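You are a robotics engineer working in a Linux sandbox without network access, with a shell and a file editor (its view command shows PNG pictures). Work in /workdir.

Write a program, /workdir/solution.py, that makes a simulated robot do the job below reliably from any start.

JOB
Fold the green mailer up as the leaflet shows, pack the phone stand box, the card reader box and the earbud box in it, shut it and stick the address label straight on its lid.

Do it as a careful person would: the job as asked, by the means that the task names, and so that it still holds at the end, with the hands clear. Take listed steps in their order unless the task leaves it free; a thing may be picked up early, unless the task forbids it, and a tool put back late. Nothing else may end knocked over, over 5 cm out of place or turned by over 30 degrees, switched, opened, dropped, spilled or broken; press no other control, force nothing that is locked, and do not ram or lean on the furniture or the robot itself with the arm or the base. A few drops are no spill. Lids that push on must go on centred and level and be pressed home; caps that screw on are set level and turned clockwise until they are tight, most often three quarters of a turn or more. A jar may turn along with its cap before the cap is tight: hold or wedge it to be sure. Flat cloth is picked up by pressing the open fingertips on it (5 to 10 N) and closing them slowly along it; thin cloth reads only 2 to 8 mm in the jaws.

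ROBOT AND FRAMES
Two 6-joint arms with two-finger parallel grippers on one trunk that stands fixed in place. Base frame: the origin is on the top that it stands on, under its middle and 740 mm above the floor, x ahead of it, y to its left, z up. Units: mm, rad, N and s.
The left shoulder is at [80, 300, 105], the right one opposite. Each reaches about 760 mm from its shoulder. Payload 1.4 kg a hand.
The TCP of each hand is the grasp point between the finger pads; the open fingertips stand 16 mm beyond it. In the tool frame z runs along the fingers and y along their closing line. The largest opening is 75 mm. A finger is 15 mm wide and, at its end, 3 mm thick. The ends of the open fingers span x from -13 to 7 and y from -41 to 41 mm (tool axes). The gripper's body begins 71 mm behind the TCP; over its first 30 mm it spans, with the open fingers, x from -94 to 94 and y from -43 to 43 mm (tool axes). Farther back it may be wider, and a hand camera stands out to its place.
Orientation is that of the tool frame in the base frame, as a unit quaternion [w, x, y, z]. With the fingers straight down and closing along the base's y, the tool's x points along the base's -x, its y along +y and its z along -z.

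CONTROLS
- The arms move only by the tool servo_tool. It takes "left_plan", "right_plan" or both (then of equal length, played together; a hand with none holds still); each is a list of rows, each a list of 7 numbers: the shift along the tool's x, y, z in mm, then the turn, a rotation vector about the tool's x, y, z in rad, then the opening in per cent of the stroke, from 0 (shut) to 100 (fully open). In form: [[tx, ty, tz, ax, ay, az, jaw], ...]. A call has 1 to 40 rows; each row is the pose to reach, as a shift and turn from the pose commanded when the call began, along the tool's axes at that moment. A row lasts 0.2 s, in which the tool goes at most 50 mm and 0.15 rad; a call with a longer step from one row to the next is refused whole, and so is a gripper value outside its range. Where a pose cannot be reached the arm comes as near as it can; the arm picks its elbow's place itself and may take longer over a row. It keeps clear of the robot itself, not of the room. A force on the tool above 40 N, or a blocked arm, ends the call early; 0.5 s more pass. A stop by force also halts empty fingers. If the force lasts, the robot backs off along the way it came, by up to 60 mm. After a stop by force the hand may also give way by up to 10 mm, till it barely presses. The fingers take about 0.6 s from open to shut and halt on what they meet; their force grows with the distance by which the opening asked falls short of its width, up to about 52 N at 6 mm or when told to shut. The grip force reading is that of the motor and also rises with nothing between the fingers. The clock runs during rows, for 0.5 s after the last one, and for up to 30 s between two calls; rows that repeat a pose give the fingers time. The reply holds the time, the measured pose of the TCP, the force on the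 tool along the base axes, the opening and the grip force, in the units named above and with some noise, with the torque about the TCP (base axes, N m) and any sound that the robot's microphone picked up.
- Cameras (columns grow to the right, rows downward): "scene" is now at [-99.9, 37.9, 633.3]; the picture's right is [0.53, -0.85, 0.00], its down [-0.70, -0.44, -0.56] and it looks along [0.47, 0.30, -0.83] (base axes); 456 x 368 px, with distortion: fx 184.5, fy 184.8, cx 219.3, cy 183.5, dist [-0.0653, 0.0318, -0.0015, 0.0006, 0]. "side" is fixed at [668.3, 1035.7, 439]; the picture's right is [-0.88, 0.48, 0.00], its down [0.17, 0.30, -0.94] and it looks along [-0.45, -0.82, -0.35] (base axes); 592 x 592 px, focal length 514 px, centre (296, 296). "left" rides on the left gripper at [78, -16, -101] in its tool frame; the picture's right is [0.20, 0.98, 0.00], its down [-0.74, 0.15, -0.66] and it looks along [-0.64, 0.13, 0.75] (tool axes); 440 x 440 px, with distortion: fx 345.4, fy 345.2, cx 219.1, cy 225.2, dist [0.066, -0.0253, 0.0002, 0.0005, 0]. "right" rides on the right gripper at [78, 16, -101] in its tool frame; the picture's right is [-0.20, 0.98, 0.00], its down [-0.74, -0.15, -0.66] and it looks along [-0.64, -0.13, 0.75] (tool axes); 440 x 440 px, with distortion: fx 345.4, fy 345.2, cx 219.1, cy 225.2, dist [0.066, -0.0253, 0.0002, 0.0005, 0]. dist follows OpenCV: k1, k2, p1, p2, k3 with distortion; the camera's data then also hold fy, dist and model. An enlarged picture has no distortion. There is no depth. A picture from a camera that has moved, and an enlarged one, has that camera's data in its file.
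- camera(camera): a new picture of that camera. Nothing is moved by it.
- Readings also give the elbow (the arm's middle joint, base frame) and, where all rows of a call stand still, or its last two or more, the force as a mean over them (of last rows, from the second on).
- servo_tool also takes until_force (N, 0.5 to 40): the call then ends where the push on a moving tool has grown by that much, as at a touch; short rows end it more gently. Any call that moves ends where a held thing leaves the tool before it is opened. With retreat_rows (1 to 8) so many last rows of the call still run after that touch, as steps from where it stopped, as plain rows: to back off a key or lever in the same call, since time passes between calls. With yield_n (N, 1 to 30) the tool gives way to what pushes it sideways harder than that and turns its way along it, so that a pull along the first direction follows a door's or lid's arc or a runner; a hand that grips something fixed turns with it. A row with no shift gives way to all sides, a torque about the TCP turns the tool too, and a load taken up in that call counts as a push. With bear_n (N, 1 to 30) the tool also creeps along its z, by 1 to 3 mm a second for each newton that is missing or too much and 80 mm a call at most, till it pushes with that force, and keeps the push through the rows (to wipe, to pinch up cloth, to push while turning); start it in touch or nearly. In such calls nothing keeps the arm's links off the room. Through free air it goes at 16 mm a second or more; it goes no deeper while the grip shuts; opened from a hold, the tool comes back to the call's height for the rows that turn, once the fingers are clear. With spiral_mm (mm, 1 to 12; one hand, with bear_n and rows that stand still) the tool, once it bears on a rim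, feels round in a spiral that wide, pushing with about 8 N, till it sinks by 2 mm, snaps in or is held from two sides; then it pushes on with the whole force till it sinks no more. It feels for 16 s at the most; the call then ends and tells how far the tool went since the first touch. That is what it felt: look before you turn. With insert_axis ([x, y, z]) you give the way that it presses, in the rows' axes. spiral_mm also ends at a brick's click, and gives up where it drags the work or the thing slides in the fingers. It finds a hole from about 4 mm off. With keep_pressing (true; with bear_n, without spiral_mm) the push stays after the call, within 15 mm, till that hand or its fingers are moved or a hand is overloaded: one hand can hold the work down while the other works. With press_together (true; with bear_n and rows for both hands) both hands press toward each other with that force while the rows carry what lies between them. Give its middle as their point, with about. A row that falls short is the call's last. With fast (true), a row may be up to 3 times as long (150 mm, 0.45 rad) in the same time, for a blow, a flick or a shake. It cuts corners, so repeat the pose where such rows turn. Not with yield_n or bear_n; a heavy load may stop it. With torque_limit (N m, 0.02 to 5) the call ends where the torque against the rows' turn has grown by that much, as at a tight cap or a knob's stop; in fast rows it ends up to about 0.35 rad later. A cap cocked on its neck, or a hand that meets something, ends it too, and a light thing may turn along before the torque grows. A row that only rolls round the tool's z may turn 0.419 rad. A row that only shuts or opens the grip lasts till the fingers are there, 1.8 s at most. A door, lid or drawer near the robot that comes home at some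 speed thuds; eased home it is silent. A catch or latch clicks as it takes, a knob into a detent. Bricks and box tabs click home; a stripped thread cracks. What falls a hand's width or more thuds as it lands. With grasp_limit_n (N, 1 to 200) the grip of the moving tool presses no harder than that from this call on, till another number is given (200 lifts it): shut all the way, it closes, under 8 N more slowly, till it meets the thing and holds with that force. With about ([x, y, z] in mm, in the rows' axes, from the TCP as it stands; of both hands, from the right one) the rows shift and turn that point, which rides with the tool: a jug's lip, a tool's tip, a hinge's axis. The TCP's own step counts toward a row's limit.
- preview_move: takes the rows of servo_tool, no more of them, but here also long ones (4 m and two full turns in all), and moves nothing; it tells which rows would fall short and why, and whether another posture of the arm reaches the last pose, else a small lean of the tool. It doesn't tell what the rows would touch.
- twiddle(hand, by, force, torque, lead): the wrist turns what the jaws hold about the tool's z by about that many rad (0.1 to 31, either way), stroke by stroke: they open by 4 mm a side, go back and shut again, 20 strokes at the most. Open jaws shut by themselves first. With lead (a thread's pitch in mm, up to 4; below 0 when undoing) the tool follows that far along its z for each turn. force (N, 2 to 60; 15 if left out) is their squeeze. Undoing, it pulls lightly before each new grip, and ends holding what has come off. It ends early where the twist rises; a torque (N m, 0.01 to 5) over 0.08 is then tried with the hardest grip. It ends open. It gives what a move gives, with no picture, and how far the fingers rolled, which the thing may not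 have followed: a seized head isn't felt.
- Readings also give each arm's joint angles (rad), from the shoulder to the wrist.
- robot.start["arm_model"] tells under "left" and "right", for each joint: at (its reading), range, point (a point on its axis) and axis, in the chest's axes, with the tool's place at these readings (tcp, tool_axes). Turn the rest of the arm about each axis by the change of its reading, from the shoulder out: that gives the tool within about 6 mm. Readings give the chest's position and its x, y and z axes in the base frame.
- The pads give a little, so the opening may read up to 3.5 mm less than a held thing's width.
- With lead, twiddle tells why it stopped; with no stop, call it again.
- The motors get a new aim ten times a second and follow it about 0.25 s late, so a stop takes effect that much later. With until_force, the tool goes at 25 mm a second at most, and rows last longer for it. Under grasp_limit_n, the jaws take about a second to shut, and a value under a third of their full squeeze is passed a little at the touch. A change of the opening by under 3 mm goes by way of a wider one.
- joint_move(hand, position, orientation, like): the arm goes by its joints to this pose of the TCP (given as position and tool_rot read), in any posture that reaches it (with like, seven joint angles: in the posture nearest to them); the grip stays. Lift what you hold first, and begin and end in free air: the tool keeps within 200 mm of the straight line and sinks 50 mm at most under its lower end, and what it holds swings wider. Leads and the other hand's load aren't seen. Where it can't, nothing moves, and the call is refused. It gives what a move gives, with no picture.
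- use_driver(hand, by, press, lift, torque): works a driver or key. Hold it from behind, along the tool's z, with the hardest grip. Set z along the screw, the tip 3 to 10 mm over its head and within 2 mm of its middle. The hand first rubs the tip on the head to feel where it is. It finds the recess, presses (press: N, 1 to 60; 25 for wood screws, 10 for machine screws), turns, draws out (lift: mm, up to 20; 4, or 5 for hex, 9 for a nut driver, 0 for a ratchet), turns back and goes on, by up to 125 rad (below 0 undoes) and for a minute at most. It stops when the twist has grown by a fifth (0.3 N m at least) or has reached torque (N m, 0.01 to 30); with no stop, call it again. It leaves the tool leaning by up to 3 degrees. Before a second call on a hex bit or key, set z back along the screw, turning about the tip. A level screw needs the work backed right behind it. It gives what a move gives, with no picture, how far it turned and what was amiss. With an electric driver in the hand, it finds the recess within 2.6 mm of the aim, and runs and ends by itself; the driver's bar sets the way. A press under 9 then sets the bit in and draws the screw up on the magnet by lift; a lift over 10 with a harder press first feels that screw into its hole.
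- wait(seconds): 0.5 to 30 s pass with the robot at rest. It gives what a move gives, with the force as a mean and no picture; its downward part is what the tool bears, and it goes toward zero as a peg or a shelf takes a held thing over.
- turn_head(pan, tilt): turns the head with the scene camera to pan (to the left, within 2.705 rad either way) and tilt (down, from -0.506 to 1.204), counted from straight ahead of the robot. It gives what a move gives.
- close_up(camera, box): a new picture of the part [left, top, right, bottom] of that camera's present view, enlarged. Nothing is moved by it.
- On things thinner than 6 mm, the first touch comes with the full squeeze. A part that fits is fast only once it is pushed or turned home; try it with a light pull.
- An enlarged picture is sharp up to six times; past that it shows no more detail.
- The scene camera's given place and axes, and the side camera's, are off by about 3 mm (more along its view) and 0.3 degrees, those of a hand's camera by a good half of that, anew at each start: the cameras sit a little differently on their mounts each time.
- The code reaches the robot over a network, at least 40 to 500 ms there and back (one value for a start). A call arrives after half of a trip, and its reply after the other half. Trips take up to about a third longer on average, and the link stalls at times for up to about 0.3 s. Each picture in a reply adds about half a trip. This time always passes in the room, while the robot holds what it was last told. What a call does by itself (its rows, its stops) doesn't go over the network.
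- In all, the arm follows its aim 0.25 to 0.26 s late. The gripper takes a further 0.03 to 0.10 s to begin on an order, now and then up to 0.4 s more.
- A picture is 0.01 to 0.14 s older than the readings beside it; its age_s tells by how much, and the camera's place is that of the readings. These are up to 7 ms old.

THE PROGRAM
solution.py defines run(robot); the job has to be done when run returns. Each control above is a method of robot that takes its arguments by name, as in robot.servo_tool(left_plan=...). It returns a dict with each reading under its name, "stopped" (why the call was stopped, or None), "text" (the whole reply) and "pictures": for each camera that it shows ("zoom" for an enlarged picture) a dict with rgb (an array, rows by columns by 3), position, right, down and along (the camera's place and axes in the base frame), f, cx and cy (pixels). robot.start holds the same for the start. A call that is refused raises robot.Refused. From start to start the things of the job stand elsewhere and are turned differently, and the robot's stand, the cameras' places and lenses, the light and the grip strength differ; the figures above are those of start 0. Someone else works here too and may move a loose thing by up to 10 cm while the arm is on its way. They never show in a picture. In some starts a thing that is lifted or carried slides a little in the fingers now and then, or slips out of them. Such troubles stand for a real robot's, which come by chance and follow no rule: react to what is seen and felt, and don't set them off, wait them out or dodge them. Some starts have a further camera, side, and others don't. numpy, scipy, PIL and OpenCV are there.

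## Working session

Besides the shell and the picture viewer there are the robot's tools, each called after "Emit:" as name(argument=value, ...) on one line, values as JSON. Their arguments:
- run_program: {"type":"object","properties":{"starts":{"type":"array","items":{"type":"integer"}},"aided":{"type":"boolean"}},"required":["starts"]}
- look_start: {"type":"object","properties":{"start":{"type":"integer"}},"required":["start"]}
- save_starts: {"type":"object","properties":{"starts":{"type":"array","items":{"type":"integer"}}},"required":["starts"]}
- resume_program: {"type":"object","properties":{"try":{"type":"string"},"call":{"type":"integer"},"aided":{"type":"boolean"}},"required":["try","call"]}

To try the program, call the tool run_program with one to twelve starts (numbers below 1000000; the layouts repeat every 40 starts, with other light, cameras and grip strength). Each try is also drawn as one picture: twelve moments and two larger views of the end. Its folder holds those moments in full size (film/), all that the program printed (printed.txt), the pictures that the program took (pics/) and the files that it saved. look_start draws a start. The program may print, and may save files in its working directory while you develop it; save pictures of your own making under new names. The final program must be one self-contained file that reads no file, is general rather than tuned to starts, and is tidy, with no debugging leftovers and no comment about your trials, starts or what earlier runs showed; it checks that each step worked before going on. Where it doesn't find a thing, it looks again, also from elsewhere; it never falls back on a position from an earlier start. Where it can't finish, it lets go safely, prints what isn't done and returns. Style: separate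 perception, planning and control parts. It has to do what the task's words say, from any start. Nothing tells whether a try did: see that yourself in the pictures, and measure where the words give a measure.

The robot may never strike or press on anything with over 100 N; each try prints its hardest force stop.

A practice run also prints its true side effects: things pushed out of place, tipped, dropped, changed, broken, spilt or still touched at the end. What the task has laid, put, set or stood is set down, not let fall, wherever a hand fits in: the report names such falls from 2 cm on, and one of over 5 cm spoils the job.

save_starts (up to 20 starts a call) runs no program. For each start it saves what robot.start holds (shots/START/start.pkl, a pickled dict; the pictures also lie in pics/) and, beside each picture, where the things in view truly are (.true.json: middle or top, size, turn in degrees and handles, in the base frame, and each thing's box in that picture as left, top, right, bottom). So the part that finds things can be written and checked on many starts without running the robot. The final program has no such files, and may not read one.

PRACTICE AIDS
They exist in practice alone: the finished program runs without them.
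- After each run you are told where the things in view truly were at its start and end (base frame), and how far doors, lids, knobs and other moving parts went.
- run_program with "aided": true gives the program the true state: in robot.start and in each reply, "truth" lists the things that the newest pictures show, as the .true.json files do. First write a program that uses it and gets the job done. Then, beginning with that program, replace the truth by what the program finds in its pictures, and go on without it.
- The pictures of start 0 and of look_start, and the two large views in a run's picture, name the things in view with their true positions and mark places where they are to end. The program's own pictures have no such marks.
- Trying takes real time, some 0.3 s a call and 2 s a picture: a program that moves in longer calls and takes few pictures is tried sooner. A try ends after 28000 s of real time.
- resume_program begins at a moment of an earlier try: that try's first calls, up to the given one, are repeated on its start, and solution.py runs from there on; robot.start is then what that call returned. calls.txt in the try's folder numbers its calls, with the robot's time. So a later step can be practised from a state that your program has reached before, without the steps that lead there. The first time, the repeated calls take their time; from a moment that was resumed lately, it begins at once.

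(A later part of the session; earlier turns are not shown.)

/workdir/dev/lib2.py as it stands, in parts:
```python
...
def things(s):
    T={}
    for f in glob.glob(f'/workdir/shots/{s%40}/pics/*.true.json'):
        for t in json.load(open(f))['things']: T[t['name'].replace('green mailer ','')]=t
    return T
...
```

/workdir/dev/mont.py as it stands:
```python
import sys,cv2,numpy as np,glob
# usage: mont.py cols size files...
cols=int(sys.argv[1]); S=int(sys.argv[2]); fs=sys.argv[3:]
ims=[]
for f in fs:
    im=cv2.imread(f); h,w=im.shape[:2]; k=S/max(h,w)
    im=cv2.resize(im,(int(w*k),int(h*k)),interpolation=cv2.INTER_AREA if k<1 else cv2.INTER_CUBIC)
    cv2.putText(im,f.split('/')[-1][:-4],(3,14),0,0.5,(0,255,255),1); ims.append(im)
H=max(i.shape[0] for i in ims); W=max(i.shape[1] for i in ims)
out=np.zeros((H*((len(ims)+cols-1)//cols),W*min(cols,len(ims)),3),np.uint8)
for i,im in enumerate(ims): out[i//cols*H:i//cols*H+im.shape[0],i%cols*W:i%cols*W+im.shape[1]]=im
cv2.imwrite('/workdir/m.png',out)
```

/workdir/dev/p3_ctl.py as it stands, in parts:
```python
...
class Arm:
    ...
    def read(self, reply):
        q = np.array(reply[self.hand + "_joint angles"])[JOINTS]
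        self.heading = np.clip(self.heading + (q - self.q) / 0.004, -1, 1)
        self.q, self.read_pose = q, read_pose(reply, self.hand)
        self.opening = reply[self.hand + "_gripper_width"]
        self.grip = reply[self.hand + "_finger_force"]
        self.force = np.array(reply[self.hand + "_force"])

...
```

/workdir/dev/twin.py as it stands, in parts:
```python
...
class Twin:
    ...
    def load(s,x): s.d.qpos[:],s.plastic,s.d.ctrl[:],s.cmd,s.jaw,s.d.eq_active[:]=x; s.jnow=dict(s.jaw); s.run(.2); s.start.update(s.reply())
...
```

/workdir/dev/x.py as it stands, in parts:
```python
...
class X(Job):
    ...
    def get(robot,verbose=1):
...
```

```bash
cd /workdir; sed -n '/DONE turn-/,$p' runs/047_start18/log.txt | cut -c1-170 | head -40; ls runs/047_start18 runs/047_start18/film | head -60 | tr '\n' ' '; cat dev/twin.py | head -120
```

```text
DONE turn- call 361 t=777 [309. -11.] 175 front=89 back=73 fe+=82 be+=81 inner+=23 fe-=77 be-=76 inner-=22
PLAN left 0.3 b180 d51 -> b180 d51 hold [ 24. 125.]b-131 d64
  feel -1.7
  near [  -6 -257   13] e [-1 -1  1] f0 l0.0 w0.1 g45 [-2  1  1] M[ 0 -1] y0 t0 
   [  -5 -241   13] e [0 4 1] f3 l-3.9 w0.1 g45 [ 5 -3 -1] M[ 0 -1] y0 t0 
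   [  -8 -229   47] e [-3  3  2] f3 l-3.4 w0.1 g46 [ 0 -2 -4] M[-1  0] y-1 t1 outer-=4 top-=3 inner-=32
   [  -7 -209   74] e [-2  3  2] f3 l-3.5 w0.1 g45 [-2 -1 -3] M[-1  0] y-1 t2 outer-=9 top-=8 inner-=44
   [  -7 -184   92] e [-2  2  0] f3 l-2.2 w0.1 g45 [ 3 -4 -2] M[-1  0] y-1 t3 outer+=3 outer-=13 top-=12 inner-=56
   [  -7 -157  104] e [-2 -1  1] f2 l0.9 w0.1 g45 [ 2 -5 -2] M[-1  0] y-1 t5 outer+=5 outer-=19 top-=13 inner-=70
   [   0 -128  105] e [ 0  3 -1] f2 l-2.6 w0.1 g45 [ 2 -4 -2] M[-1  0] y-1 t0 outer-=3 inner-=37
   [   1 -104  103] e [ 1  0 -1] f0 l-0.8 w0.1 g45 [ 3 -3 -3] M[-1  0] y-1 t0 outer-=3
   [  0 -82  95] e [ 0 -1 -2] f0 l-0.8 w0.1 g46 [ 2 -4 -2] M[-1  0] y-1 t0 outer-=3
   [  1 -62  82] e [ 1 -1 -1] f0 l-1.2 w0.1 g45 [ 2 -5 -1] M[-1  0] y-1 t0 fe-=77 be-=76 outer-=3
   [  0 -61  83] e [0 0 0] f0 l-1.2 w0.1 g45 [ 2 -4 -2] M[-1  0] y-1 t0 fe-=77 be-=76 outer-=3
DONE curl- call 388 t=819 [310. -11.] 174 front=89 back=73 fe+=82 be+=81 inner+=23 fe-=77 be-=76 outer-=3 inner-=37
lock_side: no way to do it was found
Traceback (most recent call last):
  File "solution.py", line 2275, in arranged
    return self.planned(plan)
           ~~~~~~~~~~~~^^^^^^
  File "solution.py", line 2447, in planned
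    plan=Job.planned(s,plan)
  File "solution.py", line 2263, in planned
    raise Trouble("no way to do it was found")
<run_path>.Trouble: no way to do it was found
runs/047_start18: calls.txt ck_back_509.3.pkl ck_back_ear+_740.6.pkl ck_back_ear-_620.9.pkl ck_bend_323.1.pkl ck_crease_417.9.pkl ck_curl-_818.9.pkl ck_front_ear+_694.1.pkl ck_front_ear-_562.1.pkl ck_park_card_126.5.pkl ck_park_earb_128.2.pkl ck_park_phon_89.3.pkl ck_pf_187.7.pkl ck_pi+_279.6.pkl ck_pi-_246.6.pkl ck_slide_211.1.pkl ck_survey_63.3.pkl ck_turn-_776.9.pkl film film.png log.txt pics printed.txt s01_side.png s02_side.png s03_side.png s04_side.png s05_side.png s06_side.png s07_side.png s08_side.png s09_side.png s10_side.png s11_side.png s12_side.png s13_side.png s14_side.png s15_side.png s16_side.png solution.py v001.pkl v002.pkl v003.pkl v004.pkl v005.pkl v006.pkl v007.pkl v008.pkl v009.pkl v010.pkl v011.pkl v012.pkl v013.pkl v014.pkl v015.pkl v016.pkl v017.pkl v018.pkl v019.pkl """Local MuJoCo stand-in for the robot (dev only)."""
import mujoco, os, sys
for _f in ('p0_geom','p1_see','p2_arm','dbg'): exec(open(f'/workdir/dev/{_f}.py').read())
from scipy.spatial import ConvexHull
PAR=dict(mu_f=1.0,mu_c=0.45,mu_t=0.4,k=1.7,y0=17,f=5,h0=.85,h1=.55,tau=7,noslip=0,dt=0.002,kp=[250,450,450,25,25,20],lag=[.7,3,1.5,10,9.5,8])
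TN={'front':'front wall','back':'back wall','lid':'lid','tuck':'tuck flap'}
for t,s in (('+','right'),('-','left')):
    for a,b in (('front ear','front ear'),('back ear','back ear'),('outer','outer wall'),('top','wall top'),('inner','inner wall'),('wing','lid wing')): TN[a+t]=s+' '+b
ITEMS={'phone stand box':((100,45,17),(200,45,45),.12),'card reader box':((70,40,17),(215,190,50),.06),'earbud box':((55,55,20),(120,70,170),.06)}
def things(s):
    T={}
    for f in glob.glob(f'/workdir/shots/{s%40}/pics/*.true.json'):
        for t in json.load(open(f))['things']: T[t['name'].replace('green mailer ','')]=t
    return T
def mailer(T):
    m=T['green mailer']; y=np.radians(m['yaw']); c=np.array(m['centre'][:2]); best=None
    for k in range(4):
        M=flat_pose(*c,y+k*np.pi/2); e=0
        for n,p in PANELS.items():
            if n in TN and TN[n] in T: e+=np.linalg.norm(apply(M,[*p.outline.mean(0),0])[:2]-T[TN[n]]['centre'][:2])
        if 'inside' in T: e+=np.linalg.norm(apply(M,[-4,0,0])[:2]-T['inside']['top'][:2])
        if best is None or e<best[0]: best=e,M
    return best[1]
def S(v): return ' '.join('%.6g'%x for x in np.ravel(v))
def Q(R): x,y,z,w=Rotation.from_matrix(R).as_quat(); return [w,x,y,z]
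class Refused(Exception): pass
class Twin:
    Refused=Refused
    def __init__(s,start,errors=True,angles=None,place=None,aided=True,items=True,**par):
        s.P=P={**PAR,**par}; s.aided=aided; s.rng=rng=np.random.default_rng(start); s.number=start
        s.st=st=pickle.load(open(f'/workdir/shots/{start%40}/start.pkl','rb')); T=things(start)
        s.kin={h:Kinematics(st['arm_model'][h],np.array(st['chest position'])) for h in HANDS}
        for h in HANDS:
            if errors: s.kin[h].errors=rng.normal(0,1,41)*Kinematics.SPREAD*0.1; s.kin[h].errors[12:24]=0
        s.mount={h:inv(s._rp(st,h))@View(st['pictures'][h]).pose for h in HANDS}
        meshes=[]; s.colour={}
        def mesh(pts): meshes.append(f'<mesh name="m{len(meshes)}" vertex="{S(np.array(pts)/1000)}"/>'); return f'type="mesh" mesh="m{len(meshes)-1}"'
        def cap(a,b,r,t='capsule'): return f'type="{t}" fromto="{S(np.r_[a,b]/1000)}" size="{r/1000}"'
        body=''; act=''; eq=''
        for hi,h in enumerate(HANDS):
            K=s.kin[h]; F,pl,tu=K.chain(np.zeros(6)); tp=lambda p:apply(F,p); ct=f'contype="{2<<hi}" conaffinity="{1|8|(4>>hi)}"'; g=lambda n,x,c='.25 .25 .26':f'<geom name="{h} {n}" {x} {ct} mass="0" rgba="{c} 1" friction="{P["mu_f"]}" priority="1"/>'
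            G=['',g('upper',cap(pl[1]+EZ*50,pl[2],33),'.8 .8 .8'),g('fore',cap(pl[2]-EX*60+EZ*30,pl[3],30),'.8 .8 .8')+g('elbow',cap(pl[2]-EY*15,pl[2]+EY*15,40)),
               g('wrist',cap(pl[3],pl[4]-EX*60,22))+g('motor',cap(pl[4]-EX*38,pl[4]-EX*100,31,'cylinder')),g('j6',cap(tp((-44,0,-185)),tp((-44,0,-130)),31,'cylinder')),
               g('body',cap(tp((-44,0,-130)),tp((-44,0,-75)),31,'cylinder'))+g('rail',mesh([tp((x,y,z)) for x in(-96,7) for y in(-43,43) for z in(-75,-60)]))+g('lump',mesh([tp((x,y,z)) for x in(-97,-70) for y in(-20,20) for z in(-98,-73)]))
               +g('camera',mesh(apply(F@s.mount[h],[(x,y,z) for x in(-13,13) for y in(-13,13) for z in(-22,-2)])))+g('rod',cap(tp((-20,0,-110)),apply(F@s.mount[h],(0,0,-14)),4))]
            com=[pl[0],(pl[1]+pl[2])/2,(pl[2]+pl[3])/2,pl[4],pl[4],tp((-38,0,-90))]; b=''
            for j in range(6):
                kp=P['kp'][j]; b+=f'<body name="{h}{j}" gravcomp="1"><inertial pos="{S(com[j]/1000)}" mass="{[.3,1.2,1,.45,.35,.6][j]}" diaginertia=".001 .001 .001"/><joint name="{h}{j}" pos="{S(pl[j]/1000)}" axis="{S(tu[j])}" armature="{.03 if j<3 else .004}" damping="{kp*.05}" frictionloss="{kp*P["lag"][j]/1000}" solreffriction="0.005 1" solimpfriction=".99 .99 .001"/>'+G[j]
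                act+=f'<position name="{h}{j}" joint="{h}{j}" kp="{kp}"/>'
            for sd in(1,-1):
                fp=finger_points(0,sd); b+=f'<body name="{h}f{sd}" gravcomp="1"><inertial pos="{S(tp((0,0,-30))/1000)}" mass=".05" diaginertia="1e-4 1e-4 1e-4"/><joint name="{h}f{sd}" type="slide" axis="{S(F[:3,1]*sd)}" range="0 .0375" armature=".3" damping="60" solreflimit=".004 1" solimplimit=".99 .999 .001"/>'
                b+=''.join(g(f'finger{sd}_{i}',mesh(tp(fp[i:i+2].reshape(-1,3)))) for i in range(len(fp)-1))+'</body>'
            b+=f'<site name="{h}" pos="{S(F[:3,3]/1000)}" quat="{S(Q(F[:3,:3]))}"/>'+'</body>'*6; body+=b
            eq+=f'<joint joint1="{h}f1" joint2="{h}f-1" solref=".004 1" solimp=".99 .999 .001"/>'
            act+=f'<position name="{h}g" joint="{h}f1" kp="35000" forcerange="-104 104"/>'
        M=mailer(T) if place is None else place
        def panel(n):
            p=PANELS[n]; o=p.outline.copy()
            if p.parent:
                nrm=np.cross(p.axis,EZ)[:2]; d=(o-p.pivot[:2])@nrm; o=o+np.outer(np.where(np.abs(d)<.1,1.5,0),nrm)
            if n.startswith('inner'): o=o[np.abs(o[:,1])<241]; o[:,1]=np.clip(o[:,1],-239.4,239.4)
            if n=='floor': o=o*[60/61.5,101.5/103]
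            if n.startswith('outer'): o[:,1]=np.clip(o[:,1],-167,167)
            area=abs(cv2.contourArea(p.outline.astype(np.float32)))
            x=f'<body name="{n}"'+(f' pos="{S(M[:3,3]/1000)}" quat="{S(Q(M[:3,:3]))}"><freejoint name="floor"/>' if not p.parent else f'><joint name="{n}" pos="{S(p.pivot/1000)}" axis="{S(p.axis)}" armature="2e-5" damping=".002" range="-1.2 {1.65 if n[:-1] in("top","inner") else 3.1}"/>')
            x+=f'<geom name="{n}" {mesh([(*v,z) for v in o for z in(0,3)])} mass="{area*5e-7}" contype="1" conaffinity="9" friction="{P["mu_c"]}" rgba=".3 .5 .36 1"/>'
            if n=='floor': x+=''.join(f'<site name="slot{t}" pos="0 {sd*.0965} .0015"/>' for t,sd in(('+',1),('-',-1)))
            return x+''.join(panel(c) for c in PANELS if PANELS[c].parent==n)+'</body>'
        body+=panel('floor')
        for t,sd in(('+',1),('-',-1)): eq+=f'<joint name="latch{t}" joint1="inner{t}" joint2="top{t}" polycoef="3.1416 -1 0 0 0" active="false" solref=".004 1" solimp=".99 .999 .001"/>'
        s.loose=[]
        for n,(sz,col,m) in {**ITEMS,'label feeder':((120,118,75),(50,55,62),1.0)}.items():
            if n not in T or (not items and n in ITEMS): continue
            t=T[n]; s.loose.append(n); body+=f'<body name="{n}" pos="{t["centre"][0]/1000} {t["centre"][1]/1000} {sz[2]/2000}" quat="{S(Q(rot(EZ*np.radians(t["yaw"]))))}"><freejoint name="{n}"/><geom name="{n}" type="box" size="{S(np.array(sz)/2000)}" mass="{m}" contype="1" conaffinity="9" friction=".5" rgba="{S(np.array(col)/255)} 1"/></body>'
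        xml=f'''<mujoco><compiler angle="radian" autolimits="true"/><option timestep="{P['dt']}" integrator="implicitfast" cone="elliptic" impratio="10" noslip_iterations="{P['noslip']}"/>
<default><geom solref=".004 1" solimp=".98 .998 .001"/></default><asset>{''.join(meshes)}</asset><worldbody><geom name="table" type="plane" size="2 2 1" contype="8" conaffinity="7" friction="{P['mu_t']}" rgba=".5 .45 .33 1"/>{body}</worldbody><equality>{eq}</equality><actuator>{act}</actuator></mujoco>'''
        s.m=m=mujoco.MjModel.from_xml_string(xml); s.d=d=mujoco.MjData(m)
        s.qi={h:[m.joint(f'{h}{j}').qposadr[0] for j in range(6)] for h in HANDS}; s.ai={h:[m.actuator(f'{h}{j}').id for j in range(6)] for h in HANDS}
        s.cn=[n for n in PANELS if n!='floor']; s.ci=np.array([m.joint(n).qposadr[0] for n in s.cn]); s.cj=np.array([m.joint(n).id for n in s.cn])
        s.clen=np.array([np.linalg.norm(PANELS[n].outline[0]-PANELS[n].outline[-1]) for n in s.cn])/1000
        m.jnt_stiffness[s.cj]=P['k']*s.clen; s.cd=m.jnt_dofadr[s.cj]; m.dof_frictionloss[s.cd]=P['k']*s.clen*np.radians(P['f']); m.dof_solref[s.cd]=[.004,1]; m.dof_solimp[s.cd,:2]=.9999; s.plastic=np.zeros(len(s.cn))
        for n,a in (angles or {}).items(): i=s.cn.index(n); d.qpos[s.ci[i]]=s.plastic[i]=np.radians(a)
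        s.cmd={}; s.goal={}; s.jaw={h:75. for h in HANDS}; s.jnow=dict(s.jaw); s.limit={h:200 for h in HANDS}; s.head=list(st['head pan, tilt'])
        for h in HANDS:
            K=s.kin[h]; q=K.rest; d.qpos[s.qi[h]]=d.ctrl[s.ai[h]]=q+K.departure(q); s.cmd[h]=K.forward(q)
            for sd in(1,-1): d.joint(f'{h}f{sd}').qpos=.0375
        s.scene_err=pose(rot(rng.normal(0,.004,3)),rng.normal(0,2.5,3)) if errors else np.eye(4)
        s.faces=None; s.film=[]; s.hits={}; s.calls=0; s.peak=0; s.sound=[]; s.filming=None; s.run(0.2)
        s.start={**s.reply(),'arm_model':st['arm_model'],'pictures':{c:s.picture(c) for c in('scene','left','right')}}; s.start['pictures']['side']=st['pictures']['side']
    def _rp(s,r,h): w,x,y,z=r[h+'_tool_rot']; return pose(Rotation.from_quat([x,y,z,w]).as_matrix(),r[h+'_position'])
    def qread(s,h): K=s.kin[h]; q=s.d.qpos[s.qi[h]]; return q-K.departure(q-K.errors[:6])
    def tool(s,h): return pose(s.d.site(h).xmat.reshape(3,3),s.d.site(h).xpos*1000)
    def body(s,n): return pose(s.d.body(n).xmat.reshape(3,3),s.d.body(n).xpos*1000)
    def angles(s): return dict(zip(s.cn,np.degrees(s.d.qpos[s.ci])))
    def contacts(s):
        f=np.zeros(6)
        for i,c in enumerate(s.d.contact):
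            mujoco.mj_contactForce(s.m,s.d,i,f)
            if f[0]>.05: yield s.m.geom(c.geom1).name,s.m.geom(c.geom2).name,c.frame.reshape(3,3).T@f[:3],c.pos*1000
    def force(s,h): return sum([f*(b.startswith(h)-a.startswith(h)) for a,b,f,_ in s.contacts()],np.zeros(3))
    def touching(s):
        o={}
        for a,b,f,_ in s.contacts():
            k=(a.split('_')[0],b.split('_')[0])
            if k[0]!='table' or k[1].startswith(HANDS): o[k]=o.get(k,0)+f
        return ', '.join('%s|%s %.1f'%(*k,np.linalg.norm(f)) for k,f in o.items() if np.linalg.norm(f)>.2)
    def run(s,t,to=None):
        m,d,P=s.m,s.d,s.P; n=max(1,round(t/.02)); frm={h:d.ctrl[s.ai[h]].copy() for h in HANDS}
        for i in range(n):
            for h in HANDS:
                if to and h in to: d.ctrl[s.ai[h]]=frm[h]+(to[h]-frm[h])*(i+1)/n
                w=2000*d.joint(h+'f1').qpos[0]; s.jnow[h]=np.clip(s.jnow[h]+np.clip((s.jaw[h] or -6)-s.jnow[h],-2.5,2.5),w-7,w+7); a=m.actuator(h+'g'); d.ctrl[a.id]=s.jnow[h]/2000; a.forcerange[0]=-2*min(52,s.limit[h])
            a=d.qpos[s.ci]; r=s.plastic; sg=np.sign(a-r); y=np.radians(P['y0']); x=a*sg-y; r=r*sg
            r=np.maximum(r,np.where(x>0,x/(1+P['h0']),x)); r+=np.maximum(np.where(x>0,x/(1+P['h1']),x)-r,0)*.02/P['tau']; s.plastic=np.where(sg==0,s.plastic,r*sg); m.qpos_spring[s.ci]=s.plastic
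            for t_ in'+-':
                k=m.equality('latch'+t_).id
                if not d.eq_active[k]:
                    p=apply(inv(s.body('floor'))@s.body('inner'+t_),(0,240*(1 if t_=='+' else -1),1.5))
                    if abs(p[1])>95 and p[2]<4 and d.joint('top'+t_).qpos[0]>1: d.eq_active[k]=1; s.sound.append('click')
            mujoco.mj_step(m,d,round(.02/P['dt']))
```

```bash
cd /workdir; cat > dev/t45.py <<'E'
import json,glob,numpy as np
for s in range(40):
    T={}
    for f in glob.glob(f'/workdir/shots/{s}/pics/*.true.json'):
        for t in json.load(open(f))['things']: T[t['name']]=t
    l=[t for n,t in T.items() if 'label' in n and 'feeder' not in n]; f=T.get('label feeder')
    if s==0: print(l,f)
    if l and f:
        l=l[0]; c=np.array(l.get('centre',l.get('top'))[:2]); d=c-f['centre'][:2]; b=np.array([60,300*np.sign(c[1])]); r=c-b
        print(s,c.round().astype(int).tolist(),'out%.0f'%np.degrees(np.arctan2(d[1],d[0])),'r%.0f b%.0f'%(np.hypot(*r),np.degrees(np.arctan2(r[1],r[0]))),end=' | ')
    else: print(s,'-',end=' | ')
E
python3 dev/t45.py; ls runs/0[01]*_start0/ runs/00*/pics | head -40 | tr '\n' ' '
```

```text
[{'name': 'address label', 'centre': [181.0, 617.0, 75.0], 'size': [100.0, 92.0, 0.0], 'yaw': 76.0, 'tilt': 0, 'foot_top_z': [74.0, 76.0]}] None
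0 - | 1 - | 2 - | 3 - | 4 [275, 111] out0 r286 b-41 | 5 [180, -21] out144 r304 b67 | 6 [233, 142] out3 r234 b-42 | 7 - | 8 - | 9 - | 10 - | 11 - | 12 - | 13 - | 14 - | 15 [308, 531] out-34 r339 b43 | 16 [145, -31] out96 r282 b72 | 17 - | 18 [263, 490] out-41 r278 b43 | 19 - | 20 - | 21 - | 22 - | 23 [266, 519] out16 r301 b47 | 24 - | 25 - | 26 [204, -135] out180 r219 b49 | 27 - | 28 - | 29 - | 30 - | 31 - | 32 - | 33 [147, 31] out129 r283 b-72 | 34 [284, -154] out-163 r267 b33 | 35 - | 36 - | 37 [141, -1] out161 r310 b75 | 38 - | 39 [235, -136] out150 r240 b43 | runs/004_start0/: calls.txt film film.png pics printed.txt solution.py  runs/004_start0/pics: 000_left.json 000_left.png 000_right.json 000_right.png 000_scene.json 000_scene.png 000_side.json 000_side.png 001_zoom.json 001_zoom.png 002_zoom.json 002_zoom.png 003_zoom.json 003_zoom.png 004_zoom.json 004_zoom.png 005_zoom.json 005_zoom.png 006_zoom.json 006_zoom.png 007_zoom.json 007_zoom.png 010_zoom.json 010_zoom.png  runs/005_start0/: calls.txt film film.png pics printed.txt 
```

```bash
cd /workdir; cat dev/p7_eyes.py
```

```text
# ----------------------------------------------------------------------------
# Perception, part 2: what is believed about the things, the arms and the cameras
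# ----------------------------------------------------------------------------

ITEMS = {"phone stand box": BoxShape("red", (100, 45, 17)), "card reader box": BoxShape("yellow", (70, 40, 17)),
         "earbud box": BoxShape("purple", (55, 55, 20))}
FEEDER = (120, 118, 75)
LABEL = BoxShape("white", (100, 92, 0.2), FEEDER[2])
LABEL_AHEAD = 37.0  # how far the label's middle lies from the feeder's, along the label's y
SHAPES = {"mailer": CARD_SHAPE, "label": LABEL, **ITEMS}


class Belief:
    """Named lists of numbers with their joint covariance."""

    def __init__(self):
        self.slot, self.mean, self.doubt = {}, np.zeros(0), np.zeros((0, 0))

    def __contains__(self, name):
        return name in self.slot

    def __getitem__(self, name):
        return self.mean[self.slot[name]]

    def spread(self, name):
        return np.sqrt(np.diag(self.doubt)[self.slot[name]])

    def put(self, name, values, spread, part=slice(None)):
        """Sets values afresh, forgetting what was known of them."""
        if name not in self.slot:
            self.slot[name] = len(self.mean) + np.arange(len(values))
            self.mean, self.doubt = np.pad(self.mean, (0, len(values))), np.pad(self.doubt, (0, len(values)))
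        at = self.slot[name][part]
        self.mean[at], self.doubt[at], self.doubt[:, at] = values, 0, 0
        self.doubt[at, at] = np.square(spread)

    def blur(self, name, spread, part=slice(None), keep=1.0):
        """Adds doubt to some values, after shrinking them to a share."""
        at = self.slot[name][part]
        self.mean[at] *= keep
        self.doubt[at] *= keep
        self.doubt[:, at] *= keep
        self.doubt[at, at] += np.square(spread)

    def sensitivity(self, source, eye):
        """How a camera shifts and turns, in its own axes, with all the values; eye(errors) gives its pose."""
        errors, H = self[source], np.zeros((6, len(self.mean)))
        back = inv(eye(errors))
        for at, step in zip(self.slot[source], np.eye(len(errors)) * 1e-5):
            D = back @ eye(errors + step)
            H[:, at] = np.r_[D[:3, 3], D[2, 1], D[0, 2], D[1, 0]] / 1e-5
        return H

    def fit(self, view, name, reaches, rough=False):
        """Fits a thing to a picture, and takes over what that tells if the fit is good. Returns the parts sought and met."""
        shape, camera, values = SHAPES[name], view.eye(self[view.source]), self[name]
        H = np.vstack([self.sensitivity(view.source, view.eye), np.eye(len(self.mean))[self.slot[name]]])
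        L = np.linalg.cholesky(H @ self.doubt @ H.T + 1e-10 * np.eye(len(H)))

        def model(z):
            y = L @ z
            return camera @ pose(rot(y[3:6]), y[:3]), shape.poses(values + y[6:])

        z = fit_outline(view, shape, model, np.zeros(len(H)), 9) if rough else np.zeros(len(H))
        z, doubt, names, met = fit_edges(view, shape, model, z, reaches)
        good = met.sum() >= max(15, 0.5 * len(met)) and np.abs(z).max() < 5
        if good:
            gain = self.doubt @ np.linalg.solve(L, H).T
            self.mean = self.mean + gain @ z
            self.doubt = self.doubt + gain @ (doubt - np.eye(len(z))) @ gain.T
            view.pose = view.eye(self[view.source])
        self.last = z, names, met
        return good


def top_view(view, image, height, low, high, cell):
    """An image of a view as seen from above on a level plane, rows along x, and where the view shows that plane."""
    x, y = np.meshgrid(np.arange(low[0], high[0], cell), np.arange(low[1], high[1], cell), indexing="ij")
    uv = view.project(np.stack([x, y, 0 * x + height], -1))
    return view.sample(image, uv), view.clear(uv)


def search_mailer(view, cell=5.0, radius=66):
    """Where the flat blank best covers the green in a picture, and what share of it is seen there."""
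    low = np.array([-500.0, -1000.0])
    green, clear = top_view(view, view.colour("green"), CARD, low, (1000, 1000), cell)
    votes, best = (np.where(green > 0.04, 1, -1) * clear).astype(np.float32), (0, None)
    for yaw in np.radians(np.arange(0, 360, 5)):
        stamp = np.zeros((2 * radius + 1,) * 2, np.float32)
        for panel in PANELS.values():
            cv2.fillPoly(stamp, [np.round((panel.outline @ rot(EZ * yaw)[:2, :2].T)[:, ::-1] / cell + radius).astype(np.int32)], 1)
        _, score, _, at = cv2.minMaxLoc(cv2.matchTemplate(votes, stamp, cv2.TM_CCORR) / stamp.sum())
        if score > best[0]:
            best = score, [*(low + (np.array(at[::-1]) + radius) * cell), wrap(yaw)]
    return best[1], best[0]


def search_box(view, shape, near=None):
    """Where patches of a box's colour and of about its size lie, the likeliest or nearest first."""
    mask = ((view.colour(shape.colour) > 0.06) & (view.blocked == 0)).astype(np.uint8)
    count, _, stats, middles = cv2.connectedComponentsWithStats(cv2.morphologyEx(mask, cv2.MORPH_CLOSE, np.ones((3, 3))))
    found, half = [], shape.size[2] / 2
    for area, middle in zip(stats[1:, 4], view.ground(middles[1:], shape.foot + half) if count > 1 else ()):
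        whole = cv2.contourArea(cv2.convexHull(view.project(middle + shape.corners - EZ * half).astype(np.float32)))
        if 0.3 < area / max(whole, 1) < 1.8 and np.linalg.norm(middle[:2]) < 1100:
            found.append((abs(np.log(area / whole)) if near is None else np.linalg.norm(middle[:2] - near[:2]), *middle[:2]))
    return [np.array(each[1:]) for each in sorted(found)]


def feeder_side(view, xy, yaw):
    """The label's yaw at which its feeder best covers the dark grey round it, and what share of the feeder is that grey."""
    def patch(shape, T):
        mask = np.zeros_like(view.blocked)
        cv2.fillConvexPoly(mask, cv2.convexHull(view.project(apply(T, shape.corners)).astype(np.int32)), 1)
        return (mask > 0) & (view.blocked == 0)

    label = patch(LABEL, LABEL.poses([*xy, yaw])["box"])
    if not label.any():
        return yaw, 0.0
    dark = (view.light < 0.5 * np.percentile(view.light[label], 90)) & (view.shares[..., 2] > view.shares[..., 0] - 0.01) & (view.colour("green") < 0.04)
    yaws = yaw + np.arange(4) * np.pi / 2
    bodies = [patch(BoxShape(None, FEEDER), flat_pose(*xy, a) @ shift(-LABEL_AHEAD * EY)) & ~label for a in yaws]
    best = np.argmax([(2 * dark[body] - 1).sum() for body in bodies])
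    return wrap(yaws[best]), dark[bodies[best]].sum() / max(bodies[best].sum(), 1)


class Ground:
    """A map of where bare table has been seen."""

    CELL, LOW, HIGH = 8.0, np.array([-600.0, -1000.0]), np.array([1000.0, 1000.0])

    def __init__(self, view, place):
        """Learns the table's colour from beside the blank."""
        uv = view.project(apply(place, [(x, y, 0) for x in np.arange(-300, 100, 10) for y in np.arange(-260, 261, 10)]))[None]
        shares = view.sample(view.shares, uv)[view.clear(uv) & (view.sample(view.colour("green"), uv) < 0.03) & (view.sample(view.shares[..., 0] - view.shares[..., 2], uv) > 0.03)]
        self.tint = np.median(shares - shares[:, 1:2], 0)
        self.bare = np.zeros(np.ceil((self.HIGH - self.LOW) / self.CELL).astype(int), bool)

    def add(self, view):
        off = np.linalg.norm(view.shares - view.shares[..., 1:2] - self.tint, axis=2).astype(np.float32)
        off, clear = top_view(view, off, 0, self.LOW, self.HIGH, self.CELL)
        self.bare |= cv2.morphologyEx((clear & (off < 0.035)).astype(np.uint8), cv2.MORPH_OPEN, np.ones((3, 3))) > 0

    def cells(self, xy):
        return np.clip(np.round((np.asarray(xy)[..., :2] - self.LOW) / self.CELL).astype(int), 0, np.array(self.bare.shape) - 1)

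    def outline(self):
        """The table's outline: the hull of the larger bare patches."""
        _, patches, stats, _ = cv2.connectedComponentsWithStats(self.bare.astype(np.uint8))
        cells = np.argwhere(self.bare & (stats[patches, 4] > 80))
        return cv2.convexHull((self.LOW + cells * self.CELL).astype(np.float32))

    def room_at(self, xy):
        """How far bare table reaches all round some points."""
        distance = cv2.distanceTransform(self.bare.astype(np.uint8), cv2.DIST_L2, 3) * self.CELL
        return distance[tuple(np.moveaxis(self.cells(xy), -1, 0))]


def best_yaw(view, shape, xy):
    patches, yaws = Patches(view, shape.colour, 110), np.radians(np.arange(0, 180, 9))
    return yaws[np.argmin([(patches.misses(shape, view.pose, shape.poses([*xy, yaw])) ** 2).sum() for yaw in yaws])]


class Eyes:
    """Takes pictures and keeps the belief up to date with them."""

    def __init__(self, arms):
        self.arms, self.robot, self.belief = arms, arms.robot, Belief()
        self.belief.put("scene", np.zeros(6), [2.5, 2.5, 5, .005, .005, .005])
        for hand in HANDS:
            self.belief.put(hand, arms[hand].kin.errors, Kinematics.SPREAD)
        self.posture = {hand: arms[hand].q for hand in HANDS}
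        self.head = self.robot.start["pictures"]["scene"]

    def prepared(self, view, source, eye):
        """A view from the best-known place of its camera, with the robot blocked out."""
        view.source, view.eye, view.pose = source, eye, eye(self.belief[source])
        for hand in HANDS:
            arm, doubt = self.arms[hand], min(2.5 + 400 * self.belief.spread(hand)[:3].min(), 12)
            view.block_hand(arm.pose, arm.opening, 3.5 if hand == source else doubt)
            balls = np.c_[arm_balls(arm.kin, arm.true_q, arm.opening), RADII][RADII > 9]
            view.block_balls(np.vstack([balls[-9:] if hand == source else balls + [0, 0, 0, doubt / 2], [(*arm.kin.base[:2], z, 45) for z in (20, 60)]]))
        view.block_balls(POLE[:-2])
        return view

    def scene_view(self, picture):
        view = View(picture)
        given = view.pose
        return self.prepared(view, "scene", lambda errors: given @ pose(rot(errors[3:]), errors[:3]))

    def hand_view(self, hand, picture=None):
        picture = picture or self.arms.take(self.robot.camera(camera=hand))["pictures"][hand]
        arm = self.arms[hand]
        q, heading, keep = arm.q, arm.heading, np.exp(-np.linalg.norm(arm.q - self.posture[hand]) / 0.6)
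        self.belief.blur(hand, Kinematics.SPREAD[Kinematics.LOCAL] * np.sqrt(1 - keep ** 2), Kinematics.LOCAL, keep)
        self.posture[hand] = q
        return self.prepared(View(picture), hand, lambda errors: arm.camera(q, heading, errors))

    def turn_head(self, point):
        pan = np.clip(np.arctan2(point[1], point[0] + 160), -2.7, 2.7)
        self.arms.take(self.robot.turn_head(pan=float(pan), tilt=float(min(np.arctan2(630, np.hypot(point[0] + 100, point[1])), 1.2))))
        return self.whole_view()

    def whole_view(self):
        self.head = self.arms.take(self.robot.camera(camera="scene"))["pictures"]["scene"]
        return self.scene_view(self.head)

    def head_view(self, point, radius):
        """An enlarged picture of a ball, from the head."""
        points = point + radius * np.vstack([np.eye(3), -np.eye(3)[:2]])
        head = View(self.head)
        if not head.shows(head.project(points), 0).all():
            head = self.turn_head(point)
        uv = np.clip(head.project(points), 0, head.size)
        half = min(max(np.ptp(uv, axis=0).max() / 2, 36), head.size.min() / 2)
        middle = np.clip((uv.min(0) + uv.max(0)) / 2, half, head.size - half)
        box = [int(v) for v in (*(middle - half), *(middle + half))]
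        return self.scene_view(self.arms.take(self.robot.close_up(camera="scene", box=box))["pictures"]["zoom"])

    def fit(self, view, name, reaches=(7, 4, 2.5, 2), rough=False):
        good = self.belief.fit(view, name, reaches, rough)
        self.recall(self.belief)
        return good

    def find_box(self, view, name):
        """Looks for a box anywhere in a picture; one from the head is enlarged for it."""
        shape, known = SHAPES[name], name in self.belief
        for xy in search_box(view, shape, self.belief[name] if known else None)[:3]:
            if shape is LABEL and feeder_side(view, xy, best_yaw(view, shape, xy))[1] < 0.5:
                continue
            close = self.head_view(np.r_[xy, shape.foot], 0.5 * shape.size[0] + 50) if view.source == "scene" else view
            xy = [*search_box(close, shape, xy), xy][0]
            yaw, was = best_yaw(close, shape, xy), self.belief[name][2] if known else 0.0
            yaw = was + wrap(yaw - was, np.pi / 2 if shape.size[0] == shape.size[1] else np.pi)
            before = copy.deepcopy(self.belief)
            self.belief.put(name, [*xy, feeder_side(close, xy, yaw)[0] if shape is LABEL else yaw], [12, 12, 0.2])
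            if self.fit(close, name, rough=shape is not LABEL):
                return True
            self.recall(before)
        return False

    def find_blank(self, view):
        place, share = search_mailer(view)
        if share < 0.3:
            return False
        self.belief.put("mailer", np.r_[place, np.zeros(len(CARD_SHAPE.creases))], np.r_[10, 10, 0.06, np.full(len(CARD_SHAPE.creases), 0.1)])
        self.ground = Ground(view, self.place)
        self.ground.add(view)
        return self.fit(self.head_view(apply(self.place, (-60, 0, 0)), 240), "mailer", (12, 7, 4, 3))

    def track(self, view):
        """Fits the mailer to a picture; if it is not where it was, looks farther round."""
        self.belief.blur("mailer", [0.5, 0.5, 0.003], slice(3))
        if self.fit(view, "mailer"):
            return True
        before = copy.deepcopy(self.belief)
        self.belief.blur("mailer", [40, 40, 0.15], slice(3))
        if len(before.last[2]) >= 30 and self.fit(view, "mailer", (12, 7, 4, 2.5, 2), rough=True):
            return True
        self.recall(before)
        return False

    def recall(self, belief):
        self.belief = belief
        for hand in HANDS:
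            self.arms[hand].kin.adopt(belief[hand])

    def expect(self, angles=(), spread=3.0, place=None, slip=0.0):
        """Takes note of what a move should have done to the mailer, and by how many mm that may have slipped."""
        for name in angles:
            self.belief.put("mailer", angles[name], spread, 3 + CARD_SHAPE.creases.index(name))
        if place is not None:
            self.belief.put("mailer", [*place[:2, 3], yaw_of(place)], np.zeros(3), slice(3))
        self.belief.blur("mailer", [slip, slip, slip / 120], slice(3))

    def solids(self):
        """The loose things that have been found."""
        found = {name: Box(shape.poses(self.belief[name])["box"], shape.size) for name, shape in ITEMS.items() if name in self.belief}
        if "label" in self.belief:
            place = flat_pose(*self.belief["label"])
            found["feeder"] = Box(place @ shift(-LABEL_AHEAD * EY), FEEDER)
            found["label"] = Box(place @ shift((LABEL.foot - 2) * EZ), (*LABEL.size[:2], 4))
        return found

    @property
    def place(self):
        return flat_pose(*self.belief["mailer"][:3])

    @property
    def angles(self):
        return dict(zip(CARD_SHAPE.creases, self.belief["mailer"][3:]))
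```

```bash
cd /workdir; python3 dev/mont.py 4 400 runs/004_start0/pics/0*_zoom.png; cat > dev/t45.py <<'E'
exec(open('/workdir/dev/lib2.py').read())
E
cat dev/lib2.py; cat dev/dbg.py | head -40
```

```text
import sys,os; os.environ['OPENBLAS_NUM_THREADS']='1'; sys.path.insert(0,'/workdir/dev')
for _f in ('p0_geom','p1_see','p2_arm','p4_plan','p5_moves','p3_ctl','p7_eyes','p6_work','p8_job','dbg','x'): exec(compile(open(f'/workdir/dev/{_f}.py').read(),_f,'exec'))
def things(s):
    T={}
    for f in glob.glob(f'/workdir/shots/{s%40}/pics/*.true.json'):
        for t in json.load(open(f))['things']: T[t['name'].replace('green mailer ','')]=t
    return T
def mailer(T):
    m=T['green mailer']; y=np.radians(m['yaw']); c=np.array(m['centre'][:2]); best=None
    for k in range(4):
        M=flat_pose(*c,y+k*np.pi/2); e=0
        for n,p in PANELS.items():
            if n in TN and TN[n] in T: e+=np.linalg.norm(apply(M,[*p.outline.mean(0),0])[:2]-T[TN[n]]['centre'][:2])
        if 'inside' in T: e+=np.linalg.norm(apply(M,[-4,0,0])[:2]-T['inside']['top'][:2])
        if best is None or e<best[0]: best=e,M
    return best[1]
class FR:
    def __init__(s,n): s.start=pickle.load(open(f'/workdir/shots/{n}/start.pkl','rb'))
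ST=pickle.load(open('/workdir/shots/23/start.pkl','rb'))
KINS={h:Kinematics(ST['arm_model'][h],np.array(ST['chest position'])) for h in HANDS}
_s=open('/workdir/dev/lib.py').read(); exec(_s[_s.index('def bdr'):])
def room_of(s):
    T=things(s); th={n:Box(flat_pose(*T[n]['centre'][:2],np.radians(T[n]['yaw'])),sp.size) for n,sp in ITEMS.items() if n in T}
    if 'label feeder' in T: th['feeder']=Box(flat_pose(*T['label feeder']['centre'][:2],np.radians(T['label feeder']['yaw'])),FEEDER)
    return Room(KINS,mailer(T),th)
import pickle, json, glob, time
np.set_printoptions(precision=2, suppress=True, linewidth=200)
def draw(view,camera,poses,k=1):
    im=(255*(view.rgb[:,:,::-1]/255.)**0.7).astype(np.uint8).copy()
    if k!=1: im=cv2.resize(im,None,fx=k,fy=k,interpolation=cv2.INTER_CUBIC)
    for n,T in poses.items():
        z=CARD if apply(inv(T),camera[:3,3])[2]>1.5 else 0
        for a,b in PANELS[n].cuts:
            P=np.linspace([*a,z],[*b,z],max(2,int(np.linalg.norm(a-b)/2))); P=apply(T,P)
            hid=CARD_SHAPE.hides(poses,camera[:3,3],P,np.array([n]*len(P)))
            for (u,v),hd in zip((view.project(P,camera)+0.5)*k-0.5,hid):
                if not hd and 0<=u<im.shape[1]-1 and 0<=v<im.shape[0]-1: im[int(round(v)),int(round(u))]=(0,0,255)
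    return im
def true_place(truth):
    T={t['name'].replace('green mailer ',''):t for t in truth}; m=T['green mailer']
    ref={'front wall':(HALF_X,0),'back wall':(-HALF_X,0),'left outer wall':(0,-HALF_Y),'right outer wall':(0,HALF_Y)}
    A=[(0,0)];B=[m['centre'][:2]]
    for k,v in ref.items():
        if k in T: A.append(v);B.append(T[k]['pivot'][:2])
    y0=np.radians(m['yaw']-90); A=np.array(A,float);B=np.array(B,float)
    if len(A)>2:
        a=A-A.mean(0);b=B-B.mean(0); y=np.arctan2((a[:,0]*b[:,1]-a[:,1]*b[:,0]).sum(),(a*b).sum()); y0+=np.clip(wrap(y-y0),-.009,.009)
    R=rot(EZ*y0); t=B.mean(0)-R[:2,:2]@A.mean(0); return pose(R,[*t,0])
def montage(ims,cols,f='/workdir/m.png'):
    H=max(i.shape[0] for i in ims); W=max(i.shape[1] for i in ims)
    out=np.zeros((H*((len(ims)+cols-1)//cols),W*min(cols,len(ims)),3),np.uint8)
    for i,im in enumerate(ims): out[i//cols*H:i//cols*H+im.shape[0],i%cols*W:i%cols*W+im.shape[1]]=im
    cv2.imwrite(f,out)
class Pk(pickle.Pickler):
    def persistent_id(s,o): return o.__name__ if isinstance(o,type) and globals().get(o.__name__) is o and o.__module__==Pk.__module__ else None
class Un(pickle.Unpickler):
    def persistent_load(s,n): return globals()[n]
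def dump(o,f):
    with open(f,'wb') as h: Pk(h).dump(o)
def undump(f): return Un(open(f,'rb')).load()
```

View /workdir/m.png

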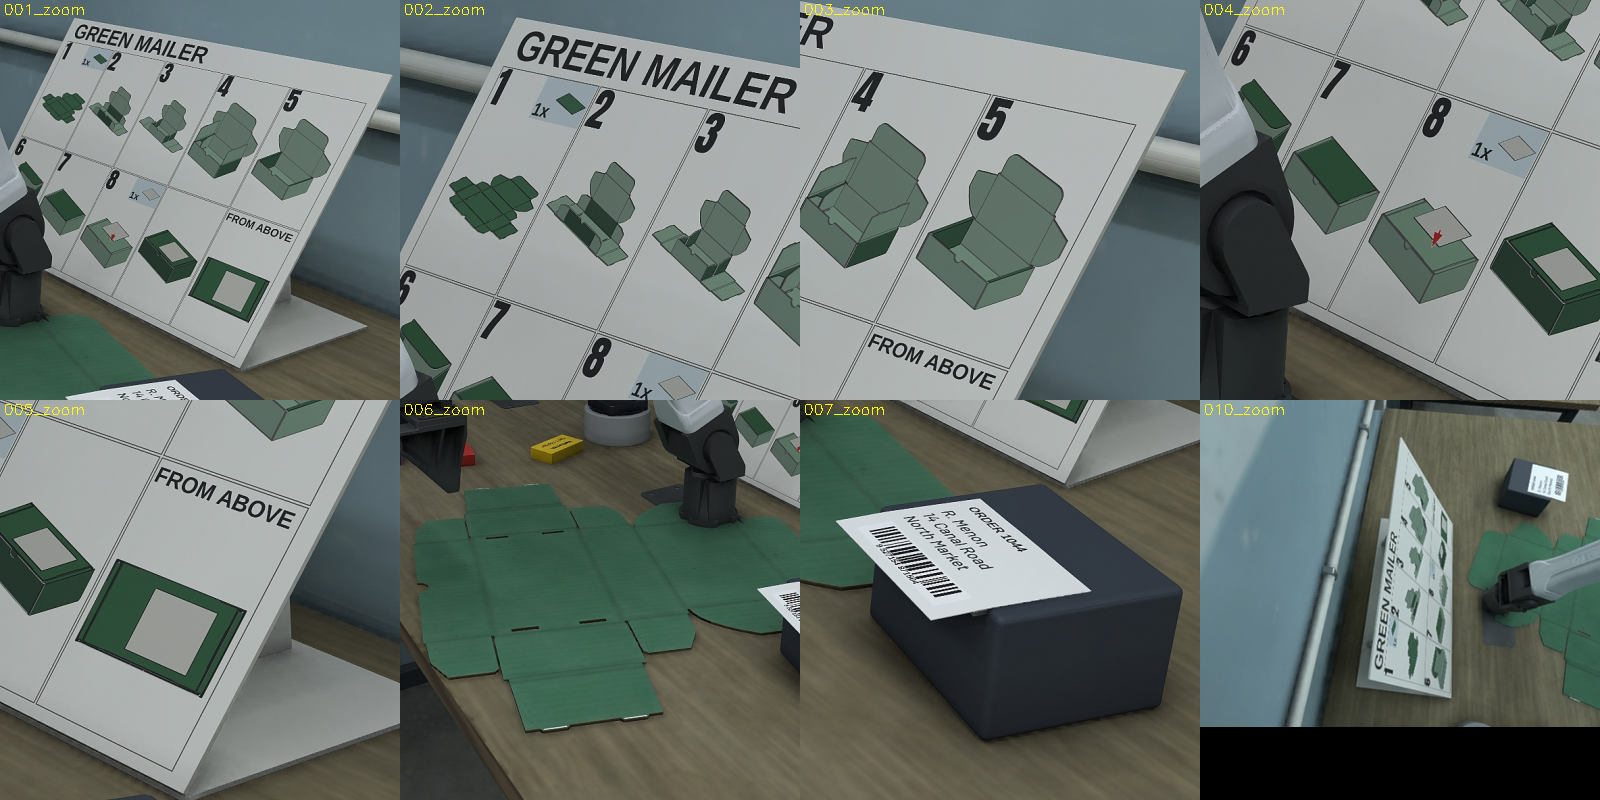

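```bash
cd /workdir; cat > dev/t45.py <<'E'
exec(open('/workdir/dev/lib2.py').read())
im=cv2.imread('runs/004_start0/pics/005_zoom.png'); print(im.shape)
k=im.shape[0]/400
src=np.float32([(117,157),(247,210),(206,298),(76,242)])*k
H=cv2.getPerspectiveTransform(src,np.float32([(40,40),(40+836,40),(40+836,40+504),(40,40+504)]))
cv2.imwrite('m.png',cv2.resize(cv2.warpPerspective(im,H,(916,584)),None,fx=.6,fy=.6))
names=set()
for s in range(40):
    T=things(s); names|=set(T)
    l=T.get('address label')
    if l:
        c=np.array(l['centre'][:2]); b=np.array([60,300*np.sign(c[1])]); r=c-b
        print(s,c.round().astype(int).tolist(),'y%.0f'%l['yaw'],'r%.0f b%.0f'%(np.hypot(*r),np.degrees(np.arctan2(r[1],r[0]))),end=' | ')
print(names); print(things(0).get('inside'), things(0).get('order flap'))
E
python3 dev/t45.py; grep -il "order flap" runs/047*/* | head
```

```text
(592, 592, 3)
0 [181, 617] y76 r339 b69 | 1 [56, 488] y68 r188 b91 | 2 [13, 563] y64 r267 b100 | 3 [187, 533] y89 r265 b61 | 4 [275, 111] y90 r286 b-41 | 5 [180, -21] y-126 r304 b67 | 6 [233, 142] y92 r234 b-42 | 7 [109, 530] y93 r235 b78 | 8 [156, 555] y72 r272 b69 | 9 [48, 491] y83 r191 b94 | 10 [128, 480] y68 r192 b69 | 11 [151, 89] y-165 r230 b-67 | 12 [212, 585] y66 r323 b62 | 13 [141, 28] y-102 r284 b-73 | 14 [183, 612] y94 r335 b68 | 15 [308, 531] y56 r339 b43 | 16 [145, -31] y-174 r282 b72 | 17 [109, 602] y114 r306 b81 | 18 [263, 490] y51 r278 b43 | 19 [259, 563] y53 r330 b53 | 20 [105, 597] y52 r300 b81 | 21 [137, 562] y63 r273 b74 | 22 [156, 536] y57 r255 b68 | 23 [266, 519] y106 r301 b47 | 24 [193, 537] y92 r272 b61 | 25 [118, 618] y120 r323 b80 | 26 [204, -135] y-90 r219 b49 | 27 [140, 504] y89 r219 b69 | 28 [205, 549] y90 r288 b60 | 29 [308, 577] y98 r372 b48 | 30 [61, 491] y93 r191 b90 | 31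 [60, 512] y98 r212 b90 | 32 [90, 629] y125 r330 b85 | 33 [147, 31] y-140 r283 b-72 | 34 [284, -154] y-72 r267 b33 | 35 [158, 526] y94 r246 b67 | 36 [192, 110] y106 r231 b-55 | 37 [141, -1] y-108 r310 b75 | 38 [174, 32] y56 r291 b-67 | 39 [235, -136] y-119 r240 b43 | {'label feeder', 'left lid wing', 'green mailer', 'left inner wall', 'left outer wall', 'front wall', 'inside', 'left back ear', 'right back ear', 'back wall', 'earbud box', 'left wall top', 'phone stand box', 'right lid wing', 'card reader box', 'right front ear', 'right wall top', 'leaflet', 'tuck flap', 'address label', 'right outer wall', 'right inner wall', 'left front ear', 'lid'}
{'name': 'green mailer inside', 'top': [301.0, 335.0, 3.0], 'size': [162.0, 96.0], 'yaw': 73.0} Nonegrep: runs/047_start0/film: Is a directory
grep: runs/047_start0/pics: Is a directory
grep: runs/047_start1/film: Is a directory
grep: runs/047_start1/pics: Is a directory
grep: runs/047_start18/film: Is a directory
grep: runs/047_start18/pics: Is a directory
grep: runs/047_start30/film: Is a directory
grep: runs/047_start30/pics: Is a directory
grep: runs/047_start35/film: Is a directory
grep: runs/047_start35/pics: Is a directory
grep: runs/047_start9/film: Is a directory
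grep: runs/047_start9/pics: Is a directory
```

View /workdir/m.png

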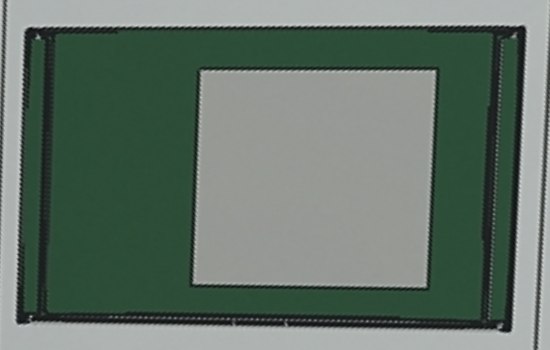

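```bash
cd /workdir; cat dev/t44.py; for s in 30 35; do tail -12 runs/047_start$s/log.txt | cut -c1-150 | grep -v '^  File\|^    '; done; python3 - <<'E'
exec(open('/workdir/dev/lib2.py').read())
for s in range(40):
    T=things(s)
    if 'leaflet' in T: print(s,T['leaflet'])
E
python3 dev/t44.py 30 35 0 5 26 4
```

```text
from lib2 import *
ims=[]; k=6.
for s in map(int,sys.argv[1:]):
    st=pickle.load(open(f'/workdir/shots/{s}/start.pkl','rb')); T=things(s); M=mailer(T)
    xs=np.arange(800,-400,-k); ys=np.arange(850,-850,-k); G=np.stack([*np.meshgrid(xs,ys,indexing='ij'),np.zeros((len(xs),len(ys)))],-1)
    im=np.zeros(G.shape,np.uint8); v=View(st['pictures']['scene']); uv=v.project(G); ok=v.shows(uv); im[ok]=(255*(v.sample(v.rgb,uv)[ok][:,::-1]/255.)**0.6).astype(np.uint8)
    px=lambda P: np.round(np.stack([(850-P[...,1])/k,(800-P[...,0])/k],-1)).astype(np.int32)
    g=Ground(v,M); g.add(v); b=g.bare[tuple(np.moveaxis(g.cells(G),-1,0))]
    cs,_=cv2.findContours(b.astype(np.uint8),cv2.RETR_LIST,cv2.CHAIN_APPROX_SIMPLE); cv2.drawContours(im,cs,-1,(0,255,255),1)
    cv2.polylines(im,[px(apply(flat_pose(350,45,-.436),np.c_[PANELS['floor'].outline,np.zeros(4)]))],True,(0,0,255))
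    for n in ('phone stand box','card reader box','earbud box','label feeder'):
        if n in T:
            t=T[n]; P=apply(flat_pose(*t['centre'][:2],np.radians(t['yaw'])),np.array([[1,1,0],[1,-1,0],[-1,-1,0],[-1,1,0]])*t['size']/2); cv2.polylines(im,[px(P)],True,(255,255,0),1)
    for c in ((60,300),(60,-300),(0,0)): cv2.circle(im,tuple(px(np.array(c,float)).tolist()),7,(255,0,255),1)
    cv2.putText(im,str(s),(3,18),0,0.6,(255,255,255),2); ims.append(im)
montage(ims,5)
park: stopped in row 5 (right hand): the force on the tool passed its limit at 47 N (the readings are from after the stop); the commanded pose is now 
park: stopped in row 4 (right hand): the arm was blocked (forearm on something outside); the commanded pose is now the measured one
Traceback (most recent call last):
<run_path>.Trouble: stopped in row 4 (right hand): the arm was blocked (forearm on something outside); the commanded pose is now the measured one
park: stopped in row 40 (right hand): the force on the tool passed its limit at 44 N (the readings are from after the stop); the commanded pose is now
park: stopped in row 3 (right hand): the arm was blocked (forearm on something outside); the commanded pose is now the measured one
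Traceback (most recent call last):
<run_path>.Trouble: stopped in row 3 (right hand): the arm was blocked (forearm on something outside); the commanded pose is now the measured one
26 {'name': 'leaflet', 'centre': [574.0, 210.0, 133.0], 'size': [420.0, 193.0, 265.0], 'yaw': -90.0, 'tilt': 0, 'foot_top_z': [0.0, 265.0], 'box': [-9, 166, 366, 429]}
33 {'name': 'leaflet', 'centre': [506.0, 2.0, 133.0], 'size': [420.0, 193.0, 265.0], 'yaw': -134.0, 'tilt': 0, 'foot_top_z': [0.0, 265.0]}
34 {'name': 'leaflet', 'centre': [549.0, 221.0, 133.0], 'size': [420.0, 193.0, 265.0], 'yaw': -88.0, 'tilt': 0, 'foot_top_z': [0.0, 265.0], 'box': [-8, 104, 377, 413]}
```

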